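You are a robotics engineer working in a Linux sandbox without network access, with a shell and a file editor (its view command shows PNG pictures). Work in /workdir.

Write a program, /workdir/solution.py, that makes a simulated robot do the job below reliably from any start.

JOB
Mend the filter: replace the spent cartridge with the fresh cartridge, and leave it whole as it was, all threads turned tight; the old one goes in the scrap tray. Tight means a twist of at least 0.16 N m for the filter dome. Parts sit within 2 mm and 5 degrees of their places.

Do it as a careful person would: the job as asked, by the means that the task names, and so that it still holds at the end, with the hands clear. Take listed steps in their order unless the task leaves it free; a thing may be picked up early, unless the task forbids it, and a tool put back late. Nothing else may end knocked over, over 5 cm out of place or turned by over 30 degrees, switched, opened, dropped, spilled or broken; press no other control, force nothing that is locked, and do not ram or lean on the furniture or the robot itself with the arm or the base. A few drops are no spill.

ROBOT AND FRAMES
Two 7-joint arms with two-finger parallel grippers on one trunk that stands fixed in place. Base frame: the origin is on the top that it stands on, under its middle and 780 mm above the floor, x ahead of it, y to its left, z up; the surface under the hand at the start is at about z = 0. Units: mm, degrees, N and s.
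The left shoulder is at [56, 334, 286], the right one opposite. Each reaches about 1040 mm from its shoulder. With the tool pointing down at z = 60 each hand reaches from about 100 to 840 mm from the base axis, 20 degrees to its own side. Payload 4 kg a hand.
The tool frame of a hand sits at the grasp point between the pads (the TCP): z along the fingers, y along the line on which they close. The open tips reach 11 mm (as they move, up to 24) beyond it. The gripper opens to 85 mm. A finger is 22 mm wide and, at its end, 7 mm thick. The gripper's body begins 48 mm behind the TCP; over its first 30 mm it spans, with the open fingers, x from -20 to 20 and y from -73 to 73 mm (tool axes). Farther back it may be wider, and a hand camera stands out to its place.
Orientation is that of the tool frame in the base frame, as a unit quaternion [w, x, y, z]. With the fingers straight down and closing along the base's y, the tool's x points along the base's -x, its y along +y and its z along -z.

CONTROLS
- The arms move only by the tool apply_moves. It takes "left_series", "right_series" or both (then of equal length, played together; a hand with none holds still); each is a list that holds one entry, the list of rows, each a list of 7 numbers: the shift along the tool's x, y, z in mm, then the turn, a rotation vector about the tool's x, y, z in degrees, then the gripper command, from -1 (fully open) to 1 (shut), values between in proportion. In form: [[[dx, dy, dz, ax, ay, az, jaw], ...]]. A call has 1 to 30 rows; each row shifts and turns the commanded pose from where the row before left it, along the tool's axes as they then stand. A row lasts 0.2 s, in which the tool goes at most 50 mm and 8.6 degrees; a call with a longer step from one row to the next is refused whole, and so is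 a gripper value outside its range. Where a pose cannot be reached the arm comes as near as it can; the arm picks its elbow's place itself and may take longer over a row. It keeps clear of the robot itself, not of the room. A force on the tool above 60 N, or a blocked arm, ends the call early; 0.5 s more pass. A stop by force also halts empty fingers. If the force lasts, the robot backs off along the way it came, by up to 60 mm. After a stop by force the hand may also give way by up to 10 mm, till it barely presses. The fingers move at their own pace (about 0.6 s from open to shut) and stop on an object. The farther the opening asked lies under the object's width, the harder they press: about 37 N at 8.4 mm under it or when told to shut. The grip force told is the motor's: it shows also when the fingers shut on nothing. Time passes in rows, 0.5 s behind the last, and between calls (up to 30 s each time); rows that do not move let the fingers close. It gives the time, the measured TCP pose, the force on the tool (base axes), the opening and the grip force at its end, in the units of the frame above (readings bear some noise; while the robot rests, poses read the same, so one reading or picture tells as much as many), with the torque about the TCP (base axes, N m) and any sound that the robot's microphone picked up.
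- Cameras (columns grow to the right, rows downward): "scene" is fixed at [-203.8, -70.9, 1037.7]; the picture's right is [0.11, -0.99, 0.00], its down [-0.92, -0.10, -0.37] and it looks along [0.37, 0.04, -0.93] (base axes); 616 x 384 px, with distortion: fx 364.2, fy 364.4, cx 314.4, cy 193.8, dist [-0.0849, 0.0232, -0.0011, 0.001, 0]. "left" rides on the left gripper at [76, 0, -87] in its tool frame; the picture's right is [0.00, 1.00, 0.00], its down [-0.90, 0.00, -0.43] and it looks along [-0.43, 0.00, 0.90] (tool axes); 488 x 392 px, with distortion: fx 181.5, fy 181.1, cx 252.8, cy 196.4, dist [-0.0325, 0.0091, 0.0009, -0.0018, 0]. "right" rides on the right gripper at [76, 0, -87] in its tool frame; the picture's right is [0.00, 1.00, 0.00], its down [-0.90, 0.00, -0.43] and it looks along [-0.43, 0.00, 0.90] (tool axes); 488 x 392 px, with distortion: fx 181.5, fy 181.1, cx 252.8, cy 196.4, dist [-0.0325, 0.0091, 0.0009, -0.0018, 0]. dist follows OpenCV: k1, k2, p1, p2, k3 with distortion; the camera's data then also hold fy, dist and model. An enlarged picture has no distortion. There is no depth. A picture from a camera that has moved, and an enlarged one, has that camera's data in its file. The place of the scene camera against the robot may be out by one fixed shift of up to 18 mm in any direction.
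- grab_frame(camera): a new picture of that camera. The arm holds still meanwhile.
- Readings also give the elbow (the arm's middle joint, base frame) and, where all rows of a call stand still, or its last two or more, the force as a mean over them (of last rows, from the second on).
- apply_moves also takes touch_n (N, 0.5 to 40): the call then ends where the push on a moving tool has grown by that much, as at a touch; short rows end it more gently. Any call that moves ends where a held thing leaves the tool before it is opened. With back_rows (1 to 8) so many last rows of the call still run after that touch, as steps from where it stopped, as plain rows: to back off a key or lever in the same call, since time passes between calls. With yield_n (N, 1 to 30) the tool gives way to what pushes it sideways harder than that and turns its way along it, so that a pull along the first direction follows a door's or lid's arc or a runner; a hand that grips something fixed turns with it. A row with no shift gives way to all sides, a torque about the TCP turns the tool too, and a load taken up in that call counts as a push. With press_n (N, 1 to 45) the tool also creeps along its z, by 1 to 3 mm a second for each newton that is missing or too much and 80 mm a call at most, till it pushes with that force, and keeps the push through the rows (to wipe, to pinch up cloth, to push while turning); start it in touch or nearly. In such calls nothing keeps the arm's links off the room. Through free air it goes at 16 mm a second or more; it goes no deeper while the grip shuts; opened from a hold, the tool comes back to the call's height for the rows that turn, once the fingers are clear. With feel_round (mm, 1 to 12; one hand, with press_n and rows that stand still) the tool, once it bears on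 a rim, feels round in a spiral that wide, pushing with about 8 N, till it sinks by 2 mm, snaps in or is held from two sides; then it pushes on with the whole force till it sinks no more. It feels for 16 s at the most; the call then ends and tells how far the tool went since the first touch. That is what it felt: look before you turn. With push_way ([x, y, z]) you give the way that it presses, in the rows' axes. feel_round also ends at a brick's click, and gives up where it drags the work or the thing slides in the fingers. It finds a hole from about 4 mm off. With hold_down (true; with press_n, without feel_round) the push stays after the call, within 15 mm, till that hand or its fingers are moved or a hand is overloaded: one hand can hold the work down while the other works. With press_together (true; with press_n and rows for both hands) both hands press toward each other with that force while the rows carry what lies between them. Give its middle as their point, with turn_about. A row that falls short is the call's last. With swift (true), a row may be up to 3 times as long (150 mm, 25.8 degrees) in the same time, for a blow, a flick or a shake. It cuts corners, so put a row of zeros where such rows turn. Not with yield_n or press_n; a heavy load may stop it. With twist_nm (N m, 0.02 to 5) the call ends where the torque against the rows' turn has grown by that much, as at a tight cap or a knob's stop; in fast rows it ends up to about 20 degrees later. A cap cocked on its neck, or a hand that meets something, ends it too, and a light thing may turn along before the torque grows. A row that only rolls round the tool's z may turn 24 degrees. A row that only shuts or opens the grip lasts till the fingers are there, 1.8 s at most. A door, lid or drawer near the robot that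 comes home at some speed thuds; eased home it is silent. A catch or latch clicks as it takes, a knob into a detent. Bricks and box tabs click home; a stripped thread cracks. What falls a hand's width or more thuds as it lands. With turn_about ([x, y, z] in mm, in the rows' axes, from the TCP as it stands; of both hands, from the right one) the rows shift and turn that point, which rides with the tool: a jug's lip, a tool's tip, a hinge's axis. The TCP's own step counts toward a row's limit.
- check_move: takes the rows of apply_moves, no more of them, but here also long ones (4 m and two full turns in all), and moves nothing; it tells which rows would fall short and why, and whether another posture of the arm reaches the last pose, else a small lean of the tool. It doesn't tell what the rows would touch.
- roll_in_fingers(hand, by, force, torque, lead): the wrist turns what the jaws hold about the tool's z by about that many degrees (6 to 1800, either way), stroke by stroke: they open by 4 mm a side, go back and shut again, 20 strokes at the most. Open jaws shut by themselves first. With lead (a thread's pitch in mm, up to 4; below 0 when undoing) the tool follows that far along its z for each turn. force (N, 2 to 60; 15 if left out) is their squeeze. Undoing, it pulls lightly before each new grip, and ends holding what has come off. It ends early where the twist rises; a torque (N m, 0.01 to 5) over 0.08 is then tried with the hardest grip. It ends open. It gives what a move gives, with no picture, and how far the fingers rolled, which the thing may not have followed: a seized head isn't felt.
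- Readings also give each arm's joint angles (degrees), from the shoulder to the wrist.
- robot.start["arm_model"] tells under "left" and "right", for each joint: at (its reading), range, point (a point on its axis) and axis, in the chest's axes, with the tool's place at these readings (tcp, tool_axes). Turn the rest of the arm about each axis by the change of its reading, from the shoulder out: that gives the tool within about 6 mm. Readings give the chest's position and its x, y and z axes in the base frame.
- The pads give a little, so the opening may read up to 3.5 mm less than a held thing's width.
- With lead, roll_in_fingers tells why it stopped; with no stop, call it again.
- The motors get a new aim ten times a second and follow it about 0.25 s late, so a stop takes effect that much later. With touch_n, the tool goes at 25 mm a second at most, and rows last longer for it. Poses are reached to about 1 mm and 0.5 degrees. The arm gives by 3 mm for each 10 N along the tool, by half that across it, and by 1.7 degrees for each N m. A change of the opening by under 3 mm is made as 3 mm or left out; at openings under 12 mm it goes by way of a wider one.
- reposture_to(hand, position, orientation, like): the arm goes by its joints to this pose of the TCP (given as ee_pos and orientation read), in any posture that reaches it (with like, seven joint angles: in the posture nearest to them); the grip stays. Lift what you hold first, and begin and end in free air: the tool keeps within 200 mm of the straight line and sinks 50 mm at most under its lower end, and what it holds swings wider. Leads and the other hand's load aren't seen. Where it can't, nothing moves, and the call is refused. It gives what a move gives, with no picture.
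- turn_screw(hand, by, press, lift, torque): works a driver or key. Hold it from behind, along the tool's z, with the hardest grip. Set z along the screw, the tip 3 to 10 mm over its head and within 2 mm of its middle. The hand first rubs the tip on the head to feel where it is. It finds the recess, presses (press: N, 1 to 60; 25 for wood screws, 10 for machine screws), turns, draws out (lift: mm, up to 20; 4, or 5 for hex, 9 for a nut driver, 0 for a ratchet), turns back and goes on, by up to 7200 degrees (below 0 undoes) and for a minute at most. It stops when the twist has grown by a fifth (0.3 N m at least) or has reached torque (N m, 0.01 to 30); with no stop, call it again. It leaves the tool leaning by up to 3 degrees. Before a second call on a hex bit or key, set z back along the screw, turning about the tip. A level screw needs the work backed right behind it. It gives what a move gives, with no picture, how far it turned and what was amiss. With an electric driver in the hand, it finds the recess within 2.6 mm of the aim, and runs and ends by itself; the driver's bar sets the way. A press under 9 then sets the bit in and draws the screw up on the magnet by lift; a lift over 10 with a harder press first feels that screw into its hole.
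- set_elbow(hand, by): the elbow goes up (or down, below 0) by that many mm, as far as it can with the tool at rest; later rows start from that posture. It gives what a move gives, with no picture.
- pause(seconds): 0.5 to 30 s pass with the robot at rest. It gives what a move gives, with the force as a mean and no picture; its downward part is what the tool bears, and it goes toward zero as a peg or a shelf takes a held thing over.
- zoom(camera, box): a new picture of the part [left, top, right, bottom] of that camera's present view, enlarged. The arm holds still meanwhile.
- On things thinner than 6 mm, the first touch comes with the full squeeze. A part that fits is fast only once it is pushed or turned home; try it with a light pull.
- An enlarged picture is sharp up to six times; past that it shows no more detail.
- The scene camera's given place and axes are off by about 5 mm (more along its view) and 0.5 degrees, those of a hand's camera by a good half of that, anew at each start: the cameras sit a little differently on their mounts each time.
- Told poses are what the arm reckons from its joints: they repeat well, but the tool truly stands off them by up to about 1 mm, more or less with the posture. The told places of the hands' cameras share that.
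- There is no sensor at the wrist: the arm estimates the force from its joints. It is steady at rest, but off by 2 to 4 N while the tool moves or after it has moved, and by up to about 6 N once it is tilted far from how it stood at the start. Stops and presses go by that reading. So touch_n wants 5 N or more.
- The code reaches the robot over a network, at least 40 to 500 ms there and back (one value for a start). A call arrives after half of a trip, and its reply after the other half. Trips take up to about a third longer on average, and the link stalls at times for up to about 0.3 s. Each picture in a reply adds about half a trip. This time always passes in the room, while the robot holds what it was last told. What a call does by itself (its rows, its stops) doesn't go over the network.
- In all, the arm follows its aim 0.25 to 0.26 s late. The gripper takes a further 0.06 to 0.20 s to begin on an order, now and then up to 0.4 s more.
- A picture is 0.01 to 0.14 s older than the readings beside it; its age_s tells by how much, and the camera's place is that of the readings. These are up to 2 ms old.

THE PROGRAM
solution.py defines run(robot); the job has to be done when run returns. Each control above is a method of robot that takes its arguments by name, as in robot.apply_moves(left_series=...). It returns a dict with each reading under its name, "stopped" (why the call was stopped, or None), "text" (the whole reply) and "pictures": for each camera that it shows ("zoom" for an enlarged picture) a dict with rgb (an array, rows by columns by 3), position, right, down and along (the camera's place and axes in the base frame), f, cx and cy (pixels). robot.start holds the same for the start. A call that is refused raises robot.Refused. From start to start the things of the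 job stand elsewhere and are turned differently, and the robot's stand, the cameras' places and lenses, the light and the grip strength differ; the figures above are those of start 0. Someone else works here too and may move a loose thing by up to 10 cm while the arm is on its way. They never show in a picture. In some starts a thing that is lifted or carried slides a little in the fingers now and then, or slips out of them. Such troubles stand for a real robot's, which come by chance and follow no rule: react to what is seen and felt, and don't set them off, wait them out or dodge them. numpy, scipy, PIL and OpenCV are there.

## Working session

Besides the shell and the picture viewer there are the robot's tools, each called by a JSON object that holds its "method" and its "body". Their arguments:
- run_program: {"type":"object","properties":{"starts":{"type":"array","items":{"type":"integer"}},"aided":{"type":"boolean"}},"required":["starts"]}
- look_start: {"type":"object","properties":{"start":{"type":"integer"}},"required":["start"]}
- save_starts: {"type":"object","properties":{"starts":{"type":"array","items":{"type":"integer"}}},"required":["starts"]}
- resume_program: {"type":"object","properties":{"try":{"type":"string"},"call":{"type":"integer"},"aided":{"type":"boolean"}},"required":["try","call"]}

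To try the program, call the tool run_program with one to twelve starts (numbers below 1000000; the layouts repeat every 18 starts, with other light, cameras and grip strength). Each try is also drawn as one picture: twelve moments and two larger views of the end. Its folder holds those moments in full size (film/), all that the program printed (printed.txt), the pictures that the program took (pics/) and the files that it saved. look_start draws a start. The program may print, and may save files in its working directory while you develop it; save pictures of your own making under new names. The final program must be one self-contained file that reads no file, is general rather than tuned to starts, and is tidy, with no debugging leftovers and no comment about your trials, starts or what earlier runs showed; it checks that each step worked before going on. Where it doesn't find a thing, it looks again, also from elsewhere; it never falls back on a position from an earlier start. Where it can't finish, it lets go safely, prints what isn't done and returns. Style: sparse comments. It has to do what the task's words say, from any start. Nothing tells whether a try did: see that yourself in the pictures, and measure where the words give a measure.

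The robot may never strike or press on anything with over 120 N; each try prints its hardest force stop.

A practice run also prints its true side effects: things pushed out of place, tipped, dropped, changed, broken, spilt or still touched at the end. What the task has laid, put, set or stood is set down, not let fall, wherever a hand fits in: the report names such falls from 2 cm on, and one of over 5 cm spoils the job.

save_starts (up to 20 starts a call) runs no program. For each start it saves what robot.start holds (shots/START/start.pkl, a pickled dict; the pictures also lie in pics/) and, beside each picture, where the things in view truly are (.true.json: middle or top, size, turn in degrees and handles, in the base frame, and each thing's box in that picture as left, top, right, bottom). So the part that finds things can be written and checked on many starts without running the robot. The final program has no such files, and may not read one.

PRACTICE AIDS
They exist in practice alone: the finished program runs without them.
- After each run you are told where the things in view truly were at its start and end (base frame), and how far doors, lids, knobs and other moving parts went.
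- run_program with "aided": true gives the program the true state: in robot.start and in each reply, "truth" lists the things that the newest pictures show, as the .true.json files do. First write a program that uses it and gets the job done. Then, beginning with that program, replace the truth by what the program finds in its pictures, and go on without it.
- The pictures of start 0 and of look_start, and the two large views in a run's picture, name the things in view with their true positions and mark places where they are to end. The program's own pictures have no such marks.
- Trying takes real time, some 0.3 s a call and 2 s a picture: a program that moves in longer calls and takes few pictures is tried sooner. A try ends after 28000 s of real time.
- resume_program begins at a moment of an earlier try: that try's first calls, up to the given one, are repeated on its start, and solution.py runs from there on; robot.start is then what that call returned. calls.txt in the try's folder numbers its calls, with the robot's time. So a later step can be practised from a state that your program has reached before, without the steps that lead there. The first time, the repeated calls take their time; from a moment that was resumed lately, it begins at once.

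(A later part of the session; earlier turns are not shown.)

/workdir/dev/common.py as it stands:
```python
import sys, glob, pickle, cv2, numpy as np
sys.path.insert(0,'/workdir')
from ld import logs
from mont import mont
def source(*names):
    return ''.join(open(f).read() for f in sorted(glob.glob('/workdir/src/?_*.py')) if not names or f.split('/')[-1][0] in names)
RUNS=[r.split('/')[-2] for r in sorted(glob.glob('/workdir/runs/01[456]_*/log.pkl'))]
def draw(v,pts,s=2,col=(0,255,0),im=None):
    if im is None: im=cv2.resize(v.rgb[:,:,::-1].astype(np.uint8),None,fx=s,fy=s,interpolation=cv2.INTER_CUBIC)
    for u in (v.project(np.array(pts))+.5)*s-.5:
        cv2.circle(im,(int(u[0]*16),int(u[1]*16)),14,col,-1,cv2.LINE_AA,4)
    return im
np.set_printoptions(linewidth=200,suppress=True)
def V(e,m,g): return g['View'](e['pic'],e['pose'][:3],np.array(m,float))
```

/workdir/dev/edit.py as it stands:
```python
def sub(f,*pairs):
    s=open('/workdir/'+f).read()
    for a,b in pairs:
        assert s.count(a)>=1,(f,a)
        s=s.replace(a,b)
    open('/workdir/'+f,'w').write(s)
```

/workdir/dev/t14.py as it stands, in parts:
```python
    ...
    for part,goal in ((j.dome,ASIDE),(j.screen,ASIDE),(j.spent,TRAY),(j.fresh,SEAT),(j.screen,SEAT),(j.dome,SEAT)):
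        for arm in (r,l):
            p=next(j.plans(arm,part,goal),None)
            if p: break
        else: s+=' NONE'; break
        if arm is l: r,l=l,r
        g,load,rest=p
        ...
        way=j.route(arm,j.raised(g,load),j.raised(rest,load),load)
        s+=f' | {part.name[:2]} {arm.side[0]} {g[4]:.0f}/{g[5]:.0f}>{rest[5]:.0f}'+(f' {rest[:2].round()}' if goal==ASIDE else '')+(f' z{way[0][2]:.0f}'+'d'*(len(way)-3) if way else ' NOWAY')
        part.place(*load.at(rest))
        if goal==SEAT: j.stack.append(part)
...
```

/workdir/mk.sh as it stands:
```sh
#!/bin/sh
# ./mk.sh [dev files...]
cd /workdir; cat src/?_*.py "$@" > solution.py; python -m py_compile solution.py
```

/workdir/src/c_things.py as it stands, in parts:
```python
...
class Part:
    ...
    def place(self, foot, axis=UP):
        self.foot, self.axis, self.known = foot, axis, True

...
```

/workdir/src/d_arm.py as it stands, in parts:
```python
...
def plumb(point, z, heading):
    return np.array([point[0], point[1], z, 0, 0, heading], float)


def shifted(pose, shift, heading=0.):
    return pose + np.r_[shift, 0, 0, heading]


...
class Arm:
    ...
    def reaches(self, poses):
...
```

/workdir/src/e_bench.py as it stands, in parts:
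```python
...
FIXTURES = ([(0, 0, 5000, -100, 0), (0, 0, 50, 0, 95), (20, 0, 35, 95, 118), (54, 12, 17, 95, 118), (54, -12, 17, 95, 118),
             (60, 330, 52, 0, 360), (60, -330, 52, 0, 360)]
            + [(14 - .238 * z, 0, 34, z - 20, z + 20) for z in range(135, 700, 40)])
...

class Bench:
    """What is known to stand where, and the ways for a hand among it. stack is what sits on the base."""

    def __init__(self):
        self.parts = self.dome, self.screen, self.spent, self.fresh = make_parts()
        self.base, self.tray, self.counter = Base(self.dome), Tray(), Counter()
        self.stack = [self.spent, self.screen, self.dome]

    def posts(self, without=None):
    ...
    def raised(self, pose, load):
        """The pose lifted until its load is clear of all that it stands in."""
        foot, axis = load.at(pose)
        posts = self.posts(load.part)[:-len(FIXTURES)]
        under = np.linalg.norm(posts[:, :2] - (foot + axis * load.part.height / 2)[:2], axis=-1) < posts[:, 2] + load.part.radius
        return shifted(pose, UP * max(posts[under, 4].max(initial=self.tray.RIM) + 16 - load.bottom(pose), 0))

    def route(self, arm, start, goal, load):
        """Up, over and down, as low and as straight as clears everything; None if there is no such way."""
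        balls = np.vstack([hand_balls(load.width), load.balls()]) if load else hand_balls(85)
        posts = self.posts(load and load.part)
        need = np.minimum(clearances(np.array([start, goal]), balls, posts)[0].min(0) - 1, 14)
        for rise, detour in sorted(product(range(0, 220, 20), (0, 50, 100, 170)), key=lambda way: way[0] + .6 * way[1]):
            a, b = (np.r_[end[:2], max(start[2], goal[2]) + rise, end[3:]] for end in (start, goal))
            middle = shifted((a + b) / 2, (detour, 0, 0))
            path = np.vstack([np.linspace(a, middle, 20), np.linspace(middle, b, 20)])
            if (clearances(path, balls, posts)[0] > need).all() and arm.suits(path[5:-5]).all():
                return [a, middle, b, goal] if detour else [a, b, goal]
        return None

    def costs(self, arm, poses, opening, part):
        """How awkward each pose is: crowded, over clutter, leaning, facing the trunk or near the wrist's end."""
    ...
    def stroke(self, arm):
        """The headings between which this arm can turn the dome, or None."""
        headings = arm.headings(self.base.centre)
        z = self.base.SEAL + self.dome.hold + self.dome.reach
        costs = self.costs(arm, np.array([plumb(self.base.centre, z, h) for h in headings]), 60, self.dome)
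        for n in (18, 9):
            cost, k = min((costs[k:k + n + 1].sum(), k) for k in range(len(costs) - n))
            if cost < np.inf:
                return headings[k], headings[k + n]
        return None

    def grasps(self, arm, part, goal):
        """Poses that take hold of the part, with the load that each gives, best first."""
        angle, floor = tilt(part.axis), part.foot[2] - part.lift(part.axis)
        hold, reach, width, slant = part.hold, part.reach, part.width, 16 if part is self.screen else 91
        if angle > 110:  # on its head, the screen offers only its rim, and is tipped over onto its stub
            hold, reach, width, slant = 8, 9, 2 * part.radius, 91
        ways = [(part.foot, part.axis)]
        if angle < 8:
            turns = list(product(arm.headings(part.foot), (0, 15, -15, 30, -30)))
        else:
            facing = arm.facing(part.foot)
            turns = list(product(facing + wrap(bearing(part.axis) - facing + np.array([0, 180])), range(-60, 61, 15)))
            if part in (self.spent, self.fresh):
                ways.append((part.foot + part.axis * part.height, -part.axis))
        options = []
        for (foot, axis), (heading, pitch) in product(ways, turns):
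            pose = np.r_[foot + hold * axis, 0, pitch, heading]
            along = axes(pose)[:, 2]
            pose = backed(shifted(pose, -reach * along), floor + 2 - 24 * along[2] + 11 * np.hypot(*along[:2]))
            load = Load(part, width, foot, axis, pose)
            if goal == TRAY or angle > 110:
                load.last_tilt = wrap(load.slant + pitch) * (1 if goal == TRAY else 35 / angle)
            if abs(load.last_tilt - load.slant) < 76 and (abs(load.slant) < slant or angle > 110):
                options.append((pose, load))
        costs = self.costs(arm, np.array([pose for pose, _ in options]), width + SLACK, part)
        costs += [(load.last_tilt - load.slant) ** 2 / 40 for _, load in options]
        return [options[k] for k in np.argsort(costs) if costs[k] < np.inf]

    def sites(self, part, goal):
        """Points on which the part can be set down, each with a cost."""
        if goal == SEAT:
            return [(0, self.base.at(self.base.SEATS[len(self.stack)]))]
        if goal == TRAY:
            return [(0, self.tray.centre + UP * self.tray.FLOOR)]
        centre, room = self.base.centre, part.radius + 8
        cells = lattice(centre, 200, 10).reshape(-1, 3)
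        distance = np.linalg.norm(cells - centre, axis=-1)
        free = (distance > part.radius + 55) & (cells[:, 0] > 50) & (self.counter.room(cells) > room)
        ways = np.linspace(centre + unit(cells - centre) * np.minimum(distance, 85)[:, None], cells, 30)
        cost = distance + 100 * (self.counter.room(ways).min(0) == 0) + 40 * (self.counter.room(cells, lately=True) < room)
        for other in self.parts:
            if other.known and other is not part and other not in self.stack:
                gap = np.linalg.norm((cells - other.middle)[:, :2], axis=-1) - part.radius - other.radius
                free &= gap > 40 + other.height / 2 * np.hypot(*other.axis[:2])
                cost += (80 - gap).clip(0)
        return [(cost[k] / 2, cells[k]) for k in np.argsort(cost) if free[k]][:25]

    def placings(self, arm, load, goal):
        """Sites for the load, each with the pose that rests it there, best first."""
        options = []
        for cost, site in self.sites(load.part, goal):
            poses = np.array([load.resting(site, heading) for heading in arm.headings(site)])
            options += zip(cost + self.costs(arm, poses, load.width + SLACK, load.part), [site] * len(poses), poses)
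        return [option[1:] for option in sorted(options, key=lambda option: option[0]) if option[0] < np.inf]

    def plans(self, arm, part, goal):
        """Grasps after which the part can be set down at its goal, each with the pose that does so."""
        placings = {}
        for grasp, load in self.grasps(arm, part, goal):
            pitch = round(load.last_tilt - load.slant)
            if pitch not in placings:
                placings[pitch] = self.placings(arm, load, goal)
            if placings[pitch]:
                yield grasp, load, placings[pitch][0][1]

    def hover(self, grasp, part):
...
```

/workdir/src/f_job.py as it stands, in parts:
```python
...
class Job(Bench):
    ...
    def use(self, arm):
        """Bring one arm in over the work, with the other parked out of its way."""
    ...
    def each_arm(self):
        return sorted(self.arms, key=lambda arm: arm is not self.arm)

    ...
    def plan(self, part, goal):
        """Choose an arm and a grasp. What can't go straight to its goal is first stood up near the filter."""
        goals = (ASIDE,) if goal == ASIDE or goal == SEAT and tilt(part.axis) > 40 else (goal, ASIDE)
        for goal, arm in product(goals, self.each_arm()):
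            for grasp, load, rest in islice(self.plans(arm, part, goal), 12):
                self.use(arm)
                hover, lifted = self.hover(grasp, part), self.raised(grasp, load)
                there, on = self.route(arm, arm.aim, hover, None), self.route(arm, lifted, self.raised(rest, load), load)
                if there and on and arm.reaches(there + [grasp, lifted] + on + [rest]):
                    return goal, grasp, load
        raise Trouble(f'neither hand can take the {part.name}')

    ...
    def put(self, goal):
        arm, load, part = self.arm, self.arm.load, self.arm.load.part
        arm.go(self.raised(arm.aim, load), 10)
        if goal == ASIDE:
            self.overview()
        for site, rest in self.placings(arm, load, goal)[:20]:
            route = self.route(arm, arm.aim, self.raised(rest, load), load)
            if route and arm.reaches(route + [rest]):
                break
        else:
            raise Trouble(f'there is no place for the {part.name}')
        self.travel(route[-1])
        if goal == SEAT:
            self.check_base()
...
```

```bash
cd /workdir && python - <<'EOF'
import sys; sys.path.insert(0,'dev')
from edit import sub
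sub('src/e_bench.py',
("""            cost, k = min((costs[k:k + n + 1].sum(), k) for k in range(len(costs) - n))
""","""            cost, k = min((costs[k:k + n].sum() + costs[k + n] / 100, k) for k in range(len(costs) - n))
"""),
("""        return [options[k] for k in np.argsort(costs) if costs[k] < np.inf]
""","""        return cheapest((cost, *option) for cost, option in zip(costs, options))
"""),
("Poses that take hold of the part, with the load that each gives, best first.","Ways to take hold of the part: (cost, pose, load)."),
("Points on which the part can be set down, each with a cost.","Where the part can be set down: (cost, point)."),
("Sites for the load, each with the pose that rests it there, best first.","Ways to set the load down: (cost, site, pose)."),
("return [(cost[k] / 2, cells[k]) for k in np.argsort(cost) if free[k]][:25]","return cheapest(zip(cost[free] / 2, cells[free]))[:25]"),
("""        return [option[1:] for option in sorted(options, key=lambda option: option[0]) if option[0] < np.inf]
""","""        return cheapest(options)
"""),
("""        \"\"\"Grasps after which the part can be set down at its goal, each with the pose that does so.\"\"\"
        placings = {}
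        for grasp, load in self.grasps(arm, part, goal):
            pitch = round(load.last_tilt - load.slant)
            if pitch not in placings:
                placings[pitch] = self.placings(arm, load, goal)
            if placings[pitch]:
                yield grasp, load, placings[pitch][0][1]
""","""        \"\"\"Ways to bring the part to its goal: (cost, grasp, load, pose at the goal).\"\"\"
        plans, placings = [], {}
        for cost, grasp, load in self.grasps(arm, part, goal):
            pitch = round(load.last_tilt - load.slant)
            if pitch not in placings:
                placings[pitch] = self.placings(arm, load, goal)
            plans += [(cost + more, grasp, load, rest) for more, _, rest in placings[pitch][:1]]
        return cheapest(plans)
"""),
("""        costs += [(load.last_tilt - load.slant) ** 2 / 40 for _, load in options]
""",""),
("""class Bench:""","""def cheapest(options):
    return sorted((option for option in options if option[0] < np.inf), key=lambda option: option[0])


class Bench:"""))
sub('src/f_job.py',
("""        for goal, arm in product(goals, self.each_arm()):
            for grasp, load, rest in islice(self.plans(arm, part, goal), 12):
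                self.use(arm)
                hover, lifted = self.hover(grasp, part), self.raised(grasp, load)
                there, on = self.route(arm, arm.aim, hover, None), self.route(arm, lifted, self.raised(rest, load), load)
                if there and on and arm.reaches(there + [grasp, lifted] + on + [rest]):
                    return goal, grasp, load
""","""        for goal in goals:
            offers = [(arm, self.plans(arm, part, goal)) for arm in self.arms]
            for _, arm, plans in cheapest((plans[0][0] + 8 * (arm is not self.arm), arm, plans) for arm, plans in offers if plans):
                self.use(arm)
                for _, grasp, load, rest in plans[:15]:
                    lifted = self.raised(grasp, load)
                    there = self.route(arm, arm.aim, self.hover(grasp, part), None)
                    on = self.route(arm, lifted, self.raised(rest, load), load)
                    if there and on and arm.reaches(there + [grasp, lifted] + on + [rest]):
                        return goal, grasp, load
"""),
("for site, rest in self.placings(arm, load, goal)[:20]","for _, site, rest in self.placings(arm, load, goal)[:20]"))
sub('dev/t14.py',("""        for arm in (r,l):
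            p=next(j.plans(arm,part,goal),None)
            if p: break
        else: s+=' NONE'; break
""","""        o=cheapest((ps[0][0]+8*(a is l),a,ps[0][1:]) for a in (r,l) for ps in [j.plans(a,part,goal)] if ps)
        if not o: s+=' NONE'; break
        c,arm,p=o[0]; s+=f' ({c:.0f})'
"""))
EOF
./mk.sh dev/hooks.py; cd dev; python t14.py
```

```text
[ 86.69999695 204.5          0.        ] [63. 45.] (np.float64(-60.503948884035594), np.float64(119.4960511159644)) (np.float64(-109.79930050990731), np.float64(70.20069949009269))
0 (44, -76) (164) | do r 0/9>-17 [187. -75.] z200 (235) | br r 0/9>2 [187.  65.] z134 (44) | sp r 0/9>47 z110 (54) | fr l 15/-52>-10 z110d (185) | br l 0/6>-10 z134 (115) | do l 0/-22>-10 z200 2.7s
1 (192, -173) (174) | do r 0/9>14 [177.  95.] z200 (231) | br r 0/9>-34 [177. -65.] z134 (44) | sp r 0/9>47 z110 (46) | fr l 0/-65>-10 z110 (187) | br l 0/-33>-10 z134 (117) | do l 0/17>-10 z200 2.7s
2 (0, -254) (164) | do r 0/9>-17 [187. -75.] z200 (235) | br r 0/9>2 [187.  65.] z134 (44) | sp r 0/9>47 z110 (60) | fr l 15/-195>-10 NOWAY (185) | br l 0/6>-10 z134 (115) | do l 0/-22>-10 z200 2.9s
3 (30, -85) (164) | do r 0/9>-17 [187. -75.] z200 (235) | br r 0/9>2 [187.  65.] z134 (44) | sp r 0/9>47 z110 (42) | fr l 0/-84>-10 z110d (185) | br l 0/6>-10 z134 (115) | do l 0/-22>-10 z200 2.7s
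4 (167, -206) (164) | do r 0/9>-17 [187. -75.] z200 (235) | br r 0/9>2 [187.  65.] z134 (44) | sp r 0/9>47 z110 (43) | fr l 0/-38>-10 z190 (185) | br l 0/6>-10 z134 (115) | do l 0/-22>-10 z200 2.9s
5 (176, -174) (174) | do r 0/9>14 [177.  95.] z200 (232) | br r 0/9>-34 [177. -65.] z134 (44) | sp r 0/9>47 z110 (47) | fr l 0/-37>-10 z110 (187) | br l 0/-33>-10 z134 (117) | do l 0/17>-10 z200 2.7s
6 (181, 148) (164) | do r 0/9>-17 [187. -75.] z200 (244) | br r 0/9>107 [77. 95.] z134 (44) | sp r 0/9>47 z110 (25) | fr r 0/-5>9 z110 (190) | br r 0/107>9 z134 (115) | do r 0/-17>9 z200 2.5s
7 (168, -108) (174) | do r 0/9>14 [177.  95.] z200 (246) | br r 0/9>80 [57. 85.] z134d (44) | sp r 0/9>47 z110 (24) | fr r 0/-6>9 z110 (190) | br r 0/80>9 z134d (116) | do r 0/14>9 z200 2.7s
8 (120, -260) (164) | do r 0/9>-17 [187. -75.] z200 (235) | br r 0/9>2 [187.  65.] z134 (44) | sp r 0/9>47 z110 (54) | fr l 15/16>-10 z110 (185) | br l 0/6>-10 z134 (115) | do l 0/-22>-10 z200 2.6s
9 (28, -241) (164) | do r 0/9>-17 [187. -75.] z200 (235) | br r 0/9>2 [187.  65.] z134 (44) | sp r 0/9>47 z110 (57) | fr l 15/-213>-10 z110 (185) | br l 0/6>-10 z134 (115) | do l 0/-22>-10 z200 2.7s
10 (5, -205) (164) | do r 0/9>-17 [187. -75.] z200 (235) | br r 0/9>2 [187.  65.] z134 (44) | sp r 0/9>47 z110 (42) | fr l 0/-135>-10 z110 (185) | br l 0/6>-10 z134 (115) | do l 0/-22>-10 z200 2.7s
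11 (23, -240) (164) | do r 0/9>-17 [187. -75.] z200 (235) | br r 0/9>2 [187.  65.] z134 (44) | sp r 0/9>47 z110 (57) | fr l 15/-213>-10 z110 (185) | br l 0/6>-10 z134 (115) | do l 0/-22>-10 z200 2.5s
12 (177, -117) (174) | do r 0/9>14 [177.  95.] z200 (246) | br r 0/9>80 [57. 85.] z134d (44) | sp r 0/9>47 z110 (25) | fr r 0/-19>9 z110 (190) | br r 0/80>9 z134d (116) | do r 0/14>9 z200 2.6s
13 (172, -173) (174) | do r 0/9>14 [177.  95.] z200 (232) | br r 0/9>-34 [177. -65.] z134 (44) | sp r 0/9>47 z110 (45) | fr l 0/-27>-10 z110 (187) | br l 0/-33>-10 z134 (117) | do l 0/17>-10 z200 2.6s
14 (197, -129) (174) | do r 0/9>14 [177.  95.] z200 (246) | br r 0/9>80 [57. 85.] z134d (44) | sp r 0/9>47 z110 (29) | fr r 0/-65>9 z110 (190) | br r 0/80>9 z134d (116) | do r 0/14>9 z200 2.5s
15 (-4, -247) (164) | do r 0/9>-17 [187. -75.] z200 (235) | br r 0/9>2 [187.  65.] z134 (44) | sp r 0/9>47 z110 (59) | fr l 15/-186>-10 z310 (185) | br l 0/6>-10 z134 (115) | do l 0/-22>-10 z200 2.7s
16 (167, -115) (174) | do r 0/9>14 [177.  95.] z200 (246) | br r 0/9>80 [57. 85.] z134d (44) | sp r 0/9>47 z110 (26) | fr r 0/-7>9 z110 (190) | br r 0/80>9 z134d (116) | do r 0/14>9 z200 2.7s
17 (187, -33) (174) | do r 0/9>14 [177.  95.] z200 (246) | br r 0/9>80 [57. 85.] z134d (44) | sp r 0/9>47 z110 (28) | fr r 0/-14>9 z110 (190) | br r 0/80>9 z134d (116) | do r 0/14>9 z200 2.6s
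```

```bash
cd /workdir && python - <<'EOF'
import sys; sys.path.insert(0,'dev')
from edit import sub
sub('src/e_bench.py',
("(60, 330, 52, 0, 360), (60, -330, 52, 0, 360)","(60, 330, 52, 0, 600), (60, -330, 52, 0, 600)"),
("""        for rise, detour in sorted(product(range(0, 220, 20), (0, 50, 100, 170)), key=lambda way: way[0] + .6 * way[1]):
""","""        ways = product(range(0, 220, 20), (0, 50, 100, 170), (.5, 0, 1))
        for rise, detour, turned in sorted(ways, key=lambda way: way[0] + .6 * way[1]):
"""),
("""            middle = shifted((a + b) / 2, (detour, 0, 0))
""","""            middle = a + (b - a) * np.repeat([.5, turned], 3) + [detour, 0, 0, 0, 0, 0]
"""),
("return [a, middle, b, goal] if detour else [a, b, goal]","return [a, middle, b, goal] if detour or turned != .5 else [a, b, goal]"))
sub('dev/t14.py',("s+=f' ({c:.0f})'","pass"),("s+=f' | {part.name[:2]}","if part is j.fresh: s+=f' | {part.name[:2]}"),("        part.place(*load","""        if part is j.fresh:
            w=j.route(arm,plumb((117,-5),290,0),j.hover(g,part),None); s+=f' {np.round(w,0).tolist() if w else None} {np.round(way,0).tolist() if way else None}'
        part.place(*load"""))
EOF
./mk.sh dev/hooks.py; cd dev; python t14.py | sed 's/\.0//g'
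```

```text
[ 86.69999695 204.5          0.        ] [63. 45.] (np.float64(-60.503948884035594), np.float64(119.4960511159644)) (np.float64(-109.79930050990731), np.float64(70.20069949009269))
0 (44, -76) | fr l 15/-52>-10 z110d [[117, -5, 290, 0, 0, 0], [56, -91, 290, 0, 15, -52], [56, -91, 117, 0, 15, -52]] [[45, -78, 110, 0, 15, -52], [132, -42, 110, 0, 15, -31], [119, -5, 110, 0, 15, -10], [119, -5, 110, 0, 15, -10]] 2.7s
1 (192, -173) | fr l 0/-65>-10 z110 [[117, -5, 290, 0, 0, 0], [192, -173, 290, 0, 0, -65], [192, -173, 117, 0, 0, -65]] [[192, -173, 110, 0, 0, -65], [117, -5, 110, 0, 0, -10], [117, -5, 110, 0, 0, -10]] 2.9s
2 (0, -254) | fr l 15/-195>-10 z110d [[117, -5, 290, 0, 0, 0], [49, -127, 290, 0, 15, -195], [-18, -249, 290, 0, 15, -195], [-18, -249, 117, 0, 15, -195]] [[-2, -253, 110, 0, 15, -195], [59, -129, 110, 0, 15, -195], [119, -5, 110, 0, 15, -10], [119, -5, 110, 0, 15, -10]] 2.6s
3 (30, -85) | fr l 0/-84>-10 z110d [[117, -5, 290, 0, 0, 0], [30, -85, 290, 0, 0, -84], [30, -85, 117, 0, 0, -84]] [[30, -85, 110, 0, 0, -84], [124, -45, 110, 0, 0, -47], [117, -5, 110, 0, 0, -10], [117, -5, 110, 0, 0, -10]] 2.8s
4 (167, -206) | fr l 0/-38>-10 z190 [[117, -5, 290, 0, 0, 0], [167, -206, 290, 0, 0, -38], [167, -206, 117, 0, 0, -38]] [[167, -206, 190, 0, 0, -38], [117, -5, 190, 0, 0, -10], [117, -5, 110, 0, 0, -10]] 3s
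5 (176, -174) | fr l 0/-37>-10 z110 [[117, -5, 290, 0, 0, 0], [176, -174, 290, 0, 0, -37], [176, -174, 117, 0, 0, -37]] [[176, -174, 110, 0, 0, -37], [117, -5, 110, 0, 0, -10], [117, -5, 110, 0, 0, -10]] 2.7s
6 (181, 148) | fr r 0/-5>9 z110 [[117, -5, 290, 0, 0, 0], [181, 148, 290, 0, 0, -5], [181, 148, 117, 0, 0, -5]] [[181, 148, 110, 0, 0, -5], [117, -5, 110, 0, 0, 9], [117, -5, 110, 0, 0, 9]] 2.8s
7 (168, -108) | fr r 0/-6>9 z110 [[117, -5, 290, 0, 0, 0], [168, -108, 290, 0, 0, -6], [168, -108, 117, 0, 0, -6]] [[168, -108, 110, 0, 0, -6], [117, -5, 110, 0, 0, 9], [117, -5, 110, 0, 0, 9]] 2.8s
8 (120, -260) | fr l 15/16>-10 z110 [[117, -5, 290, 0, 0, 0], [138, -255, 290, 0, 15, 16], [138, -255, 117, 0, 15, 16]] [[122, -259, 110, 0, 15, 16], [119, -5, 110, 0, 15, -10], [119, -5, 110, 0, 15, -10]] 2.6s
9 (28, -241) | fr l 15/-213>-10 z110 [[117, -5, 290, 0, 0, 0], [12, -231, 290, 0, 15, -213], [12, -231, 117, 0, 15, -213]] [[26, -240, 110, 0, 15, -213], [119, -5, 110, 0, 15, -10], [119, -5, 110, 0, 15, -10]] 2.9s
10 (5, -205) | fr l 0/-135>-10 z110 [[117, -5, 290, 0, 0, 0], [5, -205, 290, 0, 0, -135], [5, -205, 117, 0, 0, -135]] [[5, -205, 110, 0, 0, -135], [117, -5, 110, 0, 0, -10], [117, -5, 110, 0, 0, -10]] 2.9s
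11 (23, -240) | fr l 15/-213>-10 z110 [[117, -5, 290, 0, 0, 0], [7, -230, 290, 0, 15, -213], [7, -230, 117, 0, 15, -213]] [[21, -239, 110, 0, 15, -213], [119, -5, 110, 0, 15, -10], [119, -5, 110, 0, 15, -10]] 3s
12 (177, -117) | fr r 0/-19>9 z110 [[117, -5, 290, 0, 0, 0], [177, -117, 290, 0, 0, -19], [177, -117, 117, 0, 0, -19]] [[177, -117, 110, 0, 0, -19], [117, -5, 110, 0, 0, 9], [117, -5, 110, 0, 0, 9]] 2.9s
13 (172, -173) | fr l 0/-27>-10 z110 [[117, -5, 290, 0, 0, 0], [172, -173, 290, 0, 0, -27], [172, -173, 117, 0, 0, -27]] [[172, -173, 110, 0, 0, -27], [117, -5, 110, 0, 0, -10], [117, -5, 110, 0, 0, -10]] 2.7s
14 (197, -129) | fr r 0/-65>9 z110 [[117, -5, 290, 0, 0, 0], [197, -129, 290, 0, 0, -65], [197, -129, 117, 0, 0, -65]] [[197, -129, 110, 0, 0, -65], [117, -5, 110, 0, 0, 9], [117, -5, 110, 0, 0, 9]] 2.8s
15 (-4, -247) | fr l 15/-186>-10 z110d [[117, -5, 290, 0, 0, 0], [47, -125, 290, 0, 15, -186], [-23, -245, 290, 0, 15, -186], [-23, -245, 117, 0, 15, -186]] [[-6, -247, 110, 0, 15, -186], [56, -126, 110, 0, 15, -186], [119, -5, 110, 0, 15, -10], [119, -5, 110, 0, 15, -10]] 2.8s
16 (167, -115) | fr r 0/-7>9 z110 [[117, -5, 290, 0, 0, 0], [167, -115, 290, 0, 0, -7], [167, -115, 117, 0, 0, -7]] [[167, -115, 110, 0, 0, -7], [117, -5, 110, 0, 0, 9], [117, -5, 110, 0, 0, 9]] 3.2s
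17 (187, -33) | fr r 0/-14>9 z110 [[117, -5, 290, 0, 0, 0], [187, -33, 290, 0, 0, -14], [187, -33, 117, 0, 0, -14]] [[187, -33, 110, 0, 0, -14], [117, -5, 110, 0, 0, 9], [117, -5, 110, 0, 0, 9]] 2.8s
```

{"method": "run_program", "body": {"starts": [19], "aided": true}}

```text
start 19: the program ran to its end; ended at 851 s after 640 calls; force stops 0; side effects: none; picture: runs/019_start19/film.png
truly, at the start (base frame, mm): fresh cartridge middle [192.0, -173.0, 31.0], turned 30.0 degrees; filter dome middle [117.0, -5.0, 79.0], turned -90.0 degrees; filter scrap top [87.0, 200.0, 4.0], turned -90.0 degrees; filter leaflet middle [357.0, -245.0, 115.0], turned -90.0 degrees; measuring jug middle [560.0, 220.0, 73.0], turned 78.0 degrees; rinsing bowl middle [320.0, 220.0, 40.0], turned -90.0 degrees; cleaner plug middle [648.0, -350.0, 150.0], turned -90.0 degrees; funnel middle [555.0, 10.0, 63.0], turned -65.0 degrees; kitchen scale middle [335.0, 15.0, 9.0], turned -86.0 degrees; kitchen scale tare button middle [253.0, -46.0, 19.0], slid to -0.0 (shut 0.0, open 2.0); cleaner cord middle [616.0, -377.0, 36.0]; cleaner lid middle [498.0, -500.0, 124.0], turned to -0.0 degrees (shut 0.0, open 95.0); tarry glass downstem middle [238.0, -404.0, 8.0], turned -97.0 degrees; ultrasonic cleaner middle [490.0, -500.0, 61.0], turned -90.0 degrees; cartridge stand middle [97.0, -175.0, 9.0], turned -90.0 degrees; wide tarry glass bowl middle [300.0, -490.0, 27.0], turned -90.0 degrees
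truly, at the end (base frame, mm): filter dome middle [119.0, -5.0, 79.0], turned 73.0 degrees; spent cartridge middle [86.0, 198.0, 35.0], turned -62.0 degrees; filter scrap top [87.0, 200.0, 4.0], turned -90.0 degrees; cleaner lid middle [498.0, -500.0, 124.0], turned to -0.0 degrees (shut 0.0, open 95.0); filter base middle [119.0, 6.0, 19.0], turned -92.0 degrees; kitchen scale tare button middle [253.0, -46.0, 19.0], slid to -0.0 (shut 0.0, open 2.0); cleaner plug middle [648.0, -350.0, 150.0], turned -90.0 degrees; bottle cap middle [470.0, -700.0, 143.0], turned -90.0 degrees; cartridge stand middle [97.0, -175.0, 9.0], turned -90.0 degrees; ultrasonic cleaner middle [490.0, -500.0, 61.0], turned -90.0 degrees; kitchen scale middle [335.0, 15.0, 9.0], turned -86.0 degrees; scrap tray middle [87.0, 200.0, 14.0], turned -90.0 degrees; wide tarry glass bowl middle [300.0, -490.0, 27.0], turned -90.0 degrees; monitor plug middle [648.0, -720.0, 150.0], turned -90.0 degrees; bottle of cleaning alcohol middle [470.0, -700.0, 74.0], turned -90.0 degrees; cleaner cord middle [616.0, -377.0, 36.0]
truly, parts that move: kitchen scale tare button slides from 0 (shut) to 2 (open) mm: -0 at the start, -0 to -0 on the way, -0 at the end; cleaner lid turns from 0 (shut) to 95 (open) degrees: -0 at the start, -0 to -0 on the way, -0 at the end
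850 Done: the fresh cartridge is in, the dome is tight, and the spent cartridge is in the tray.
```

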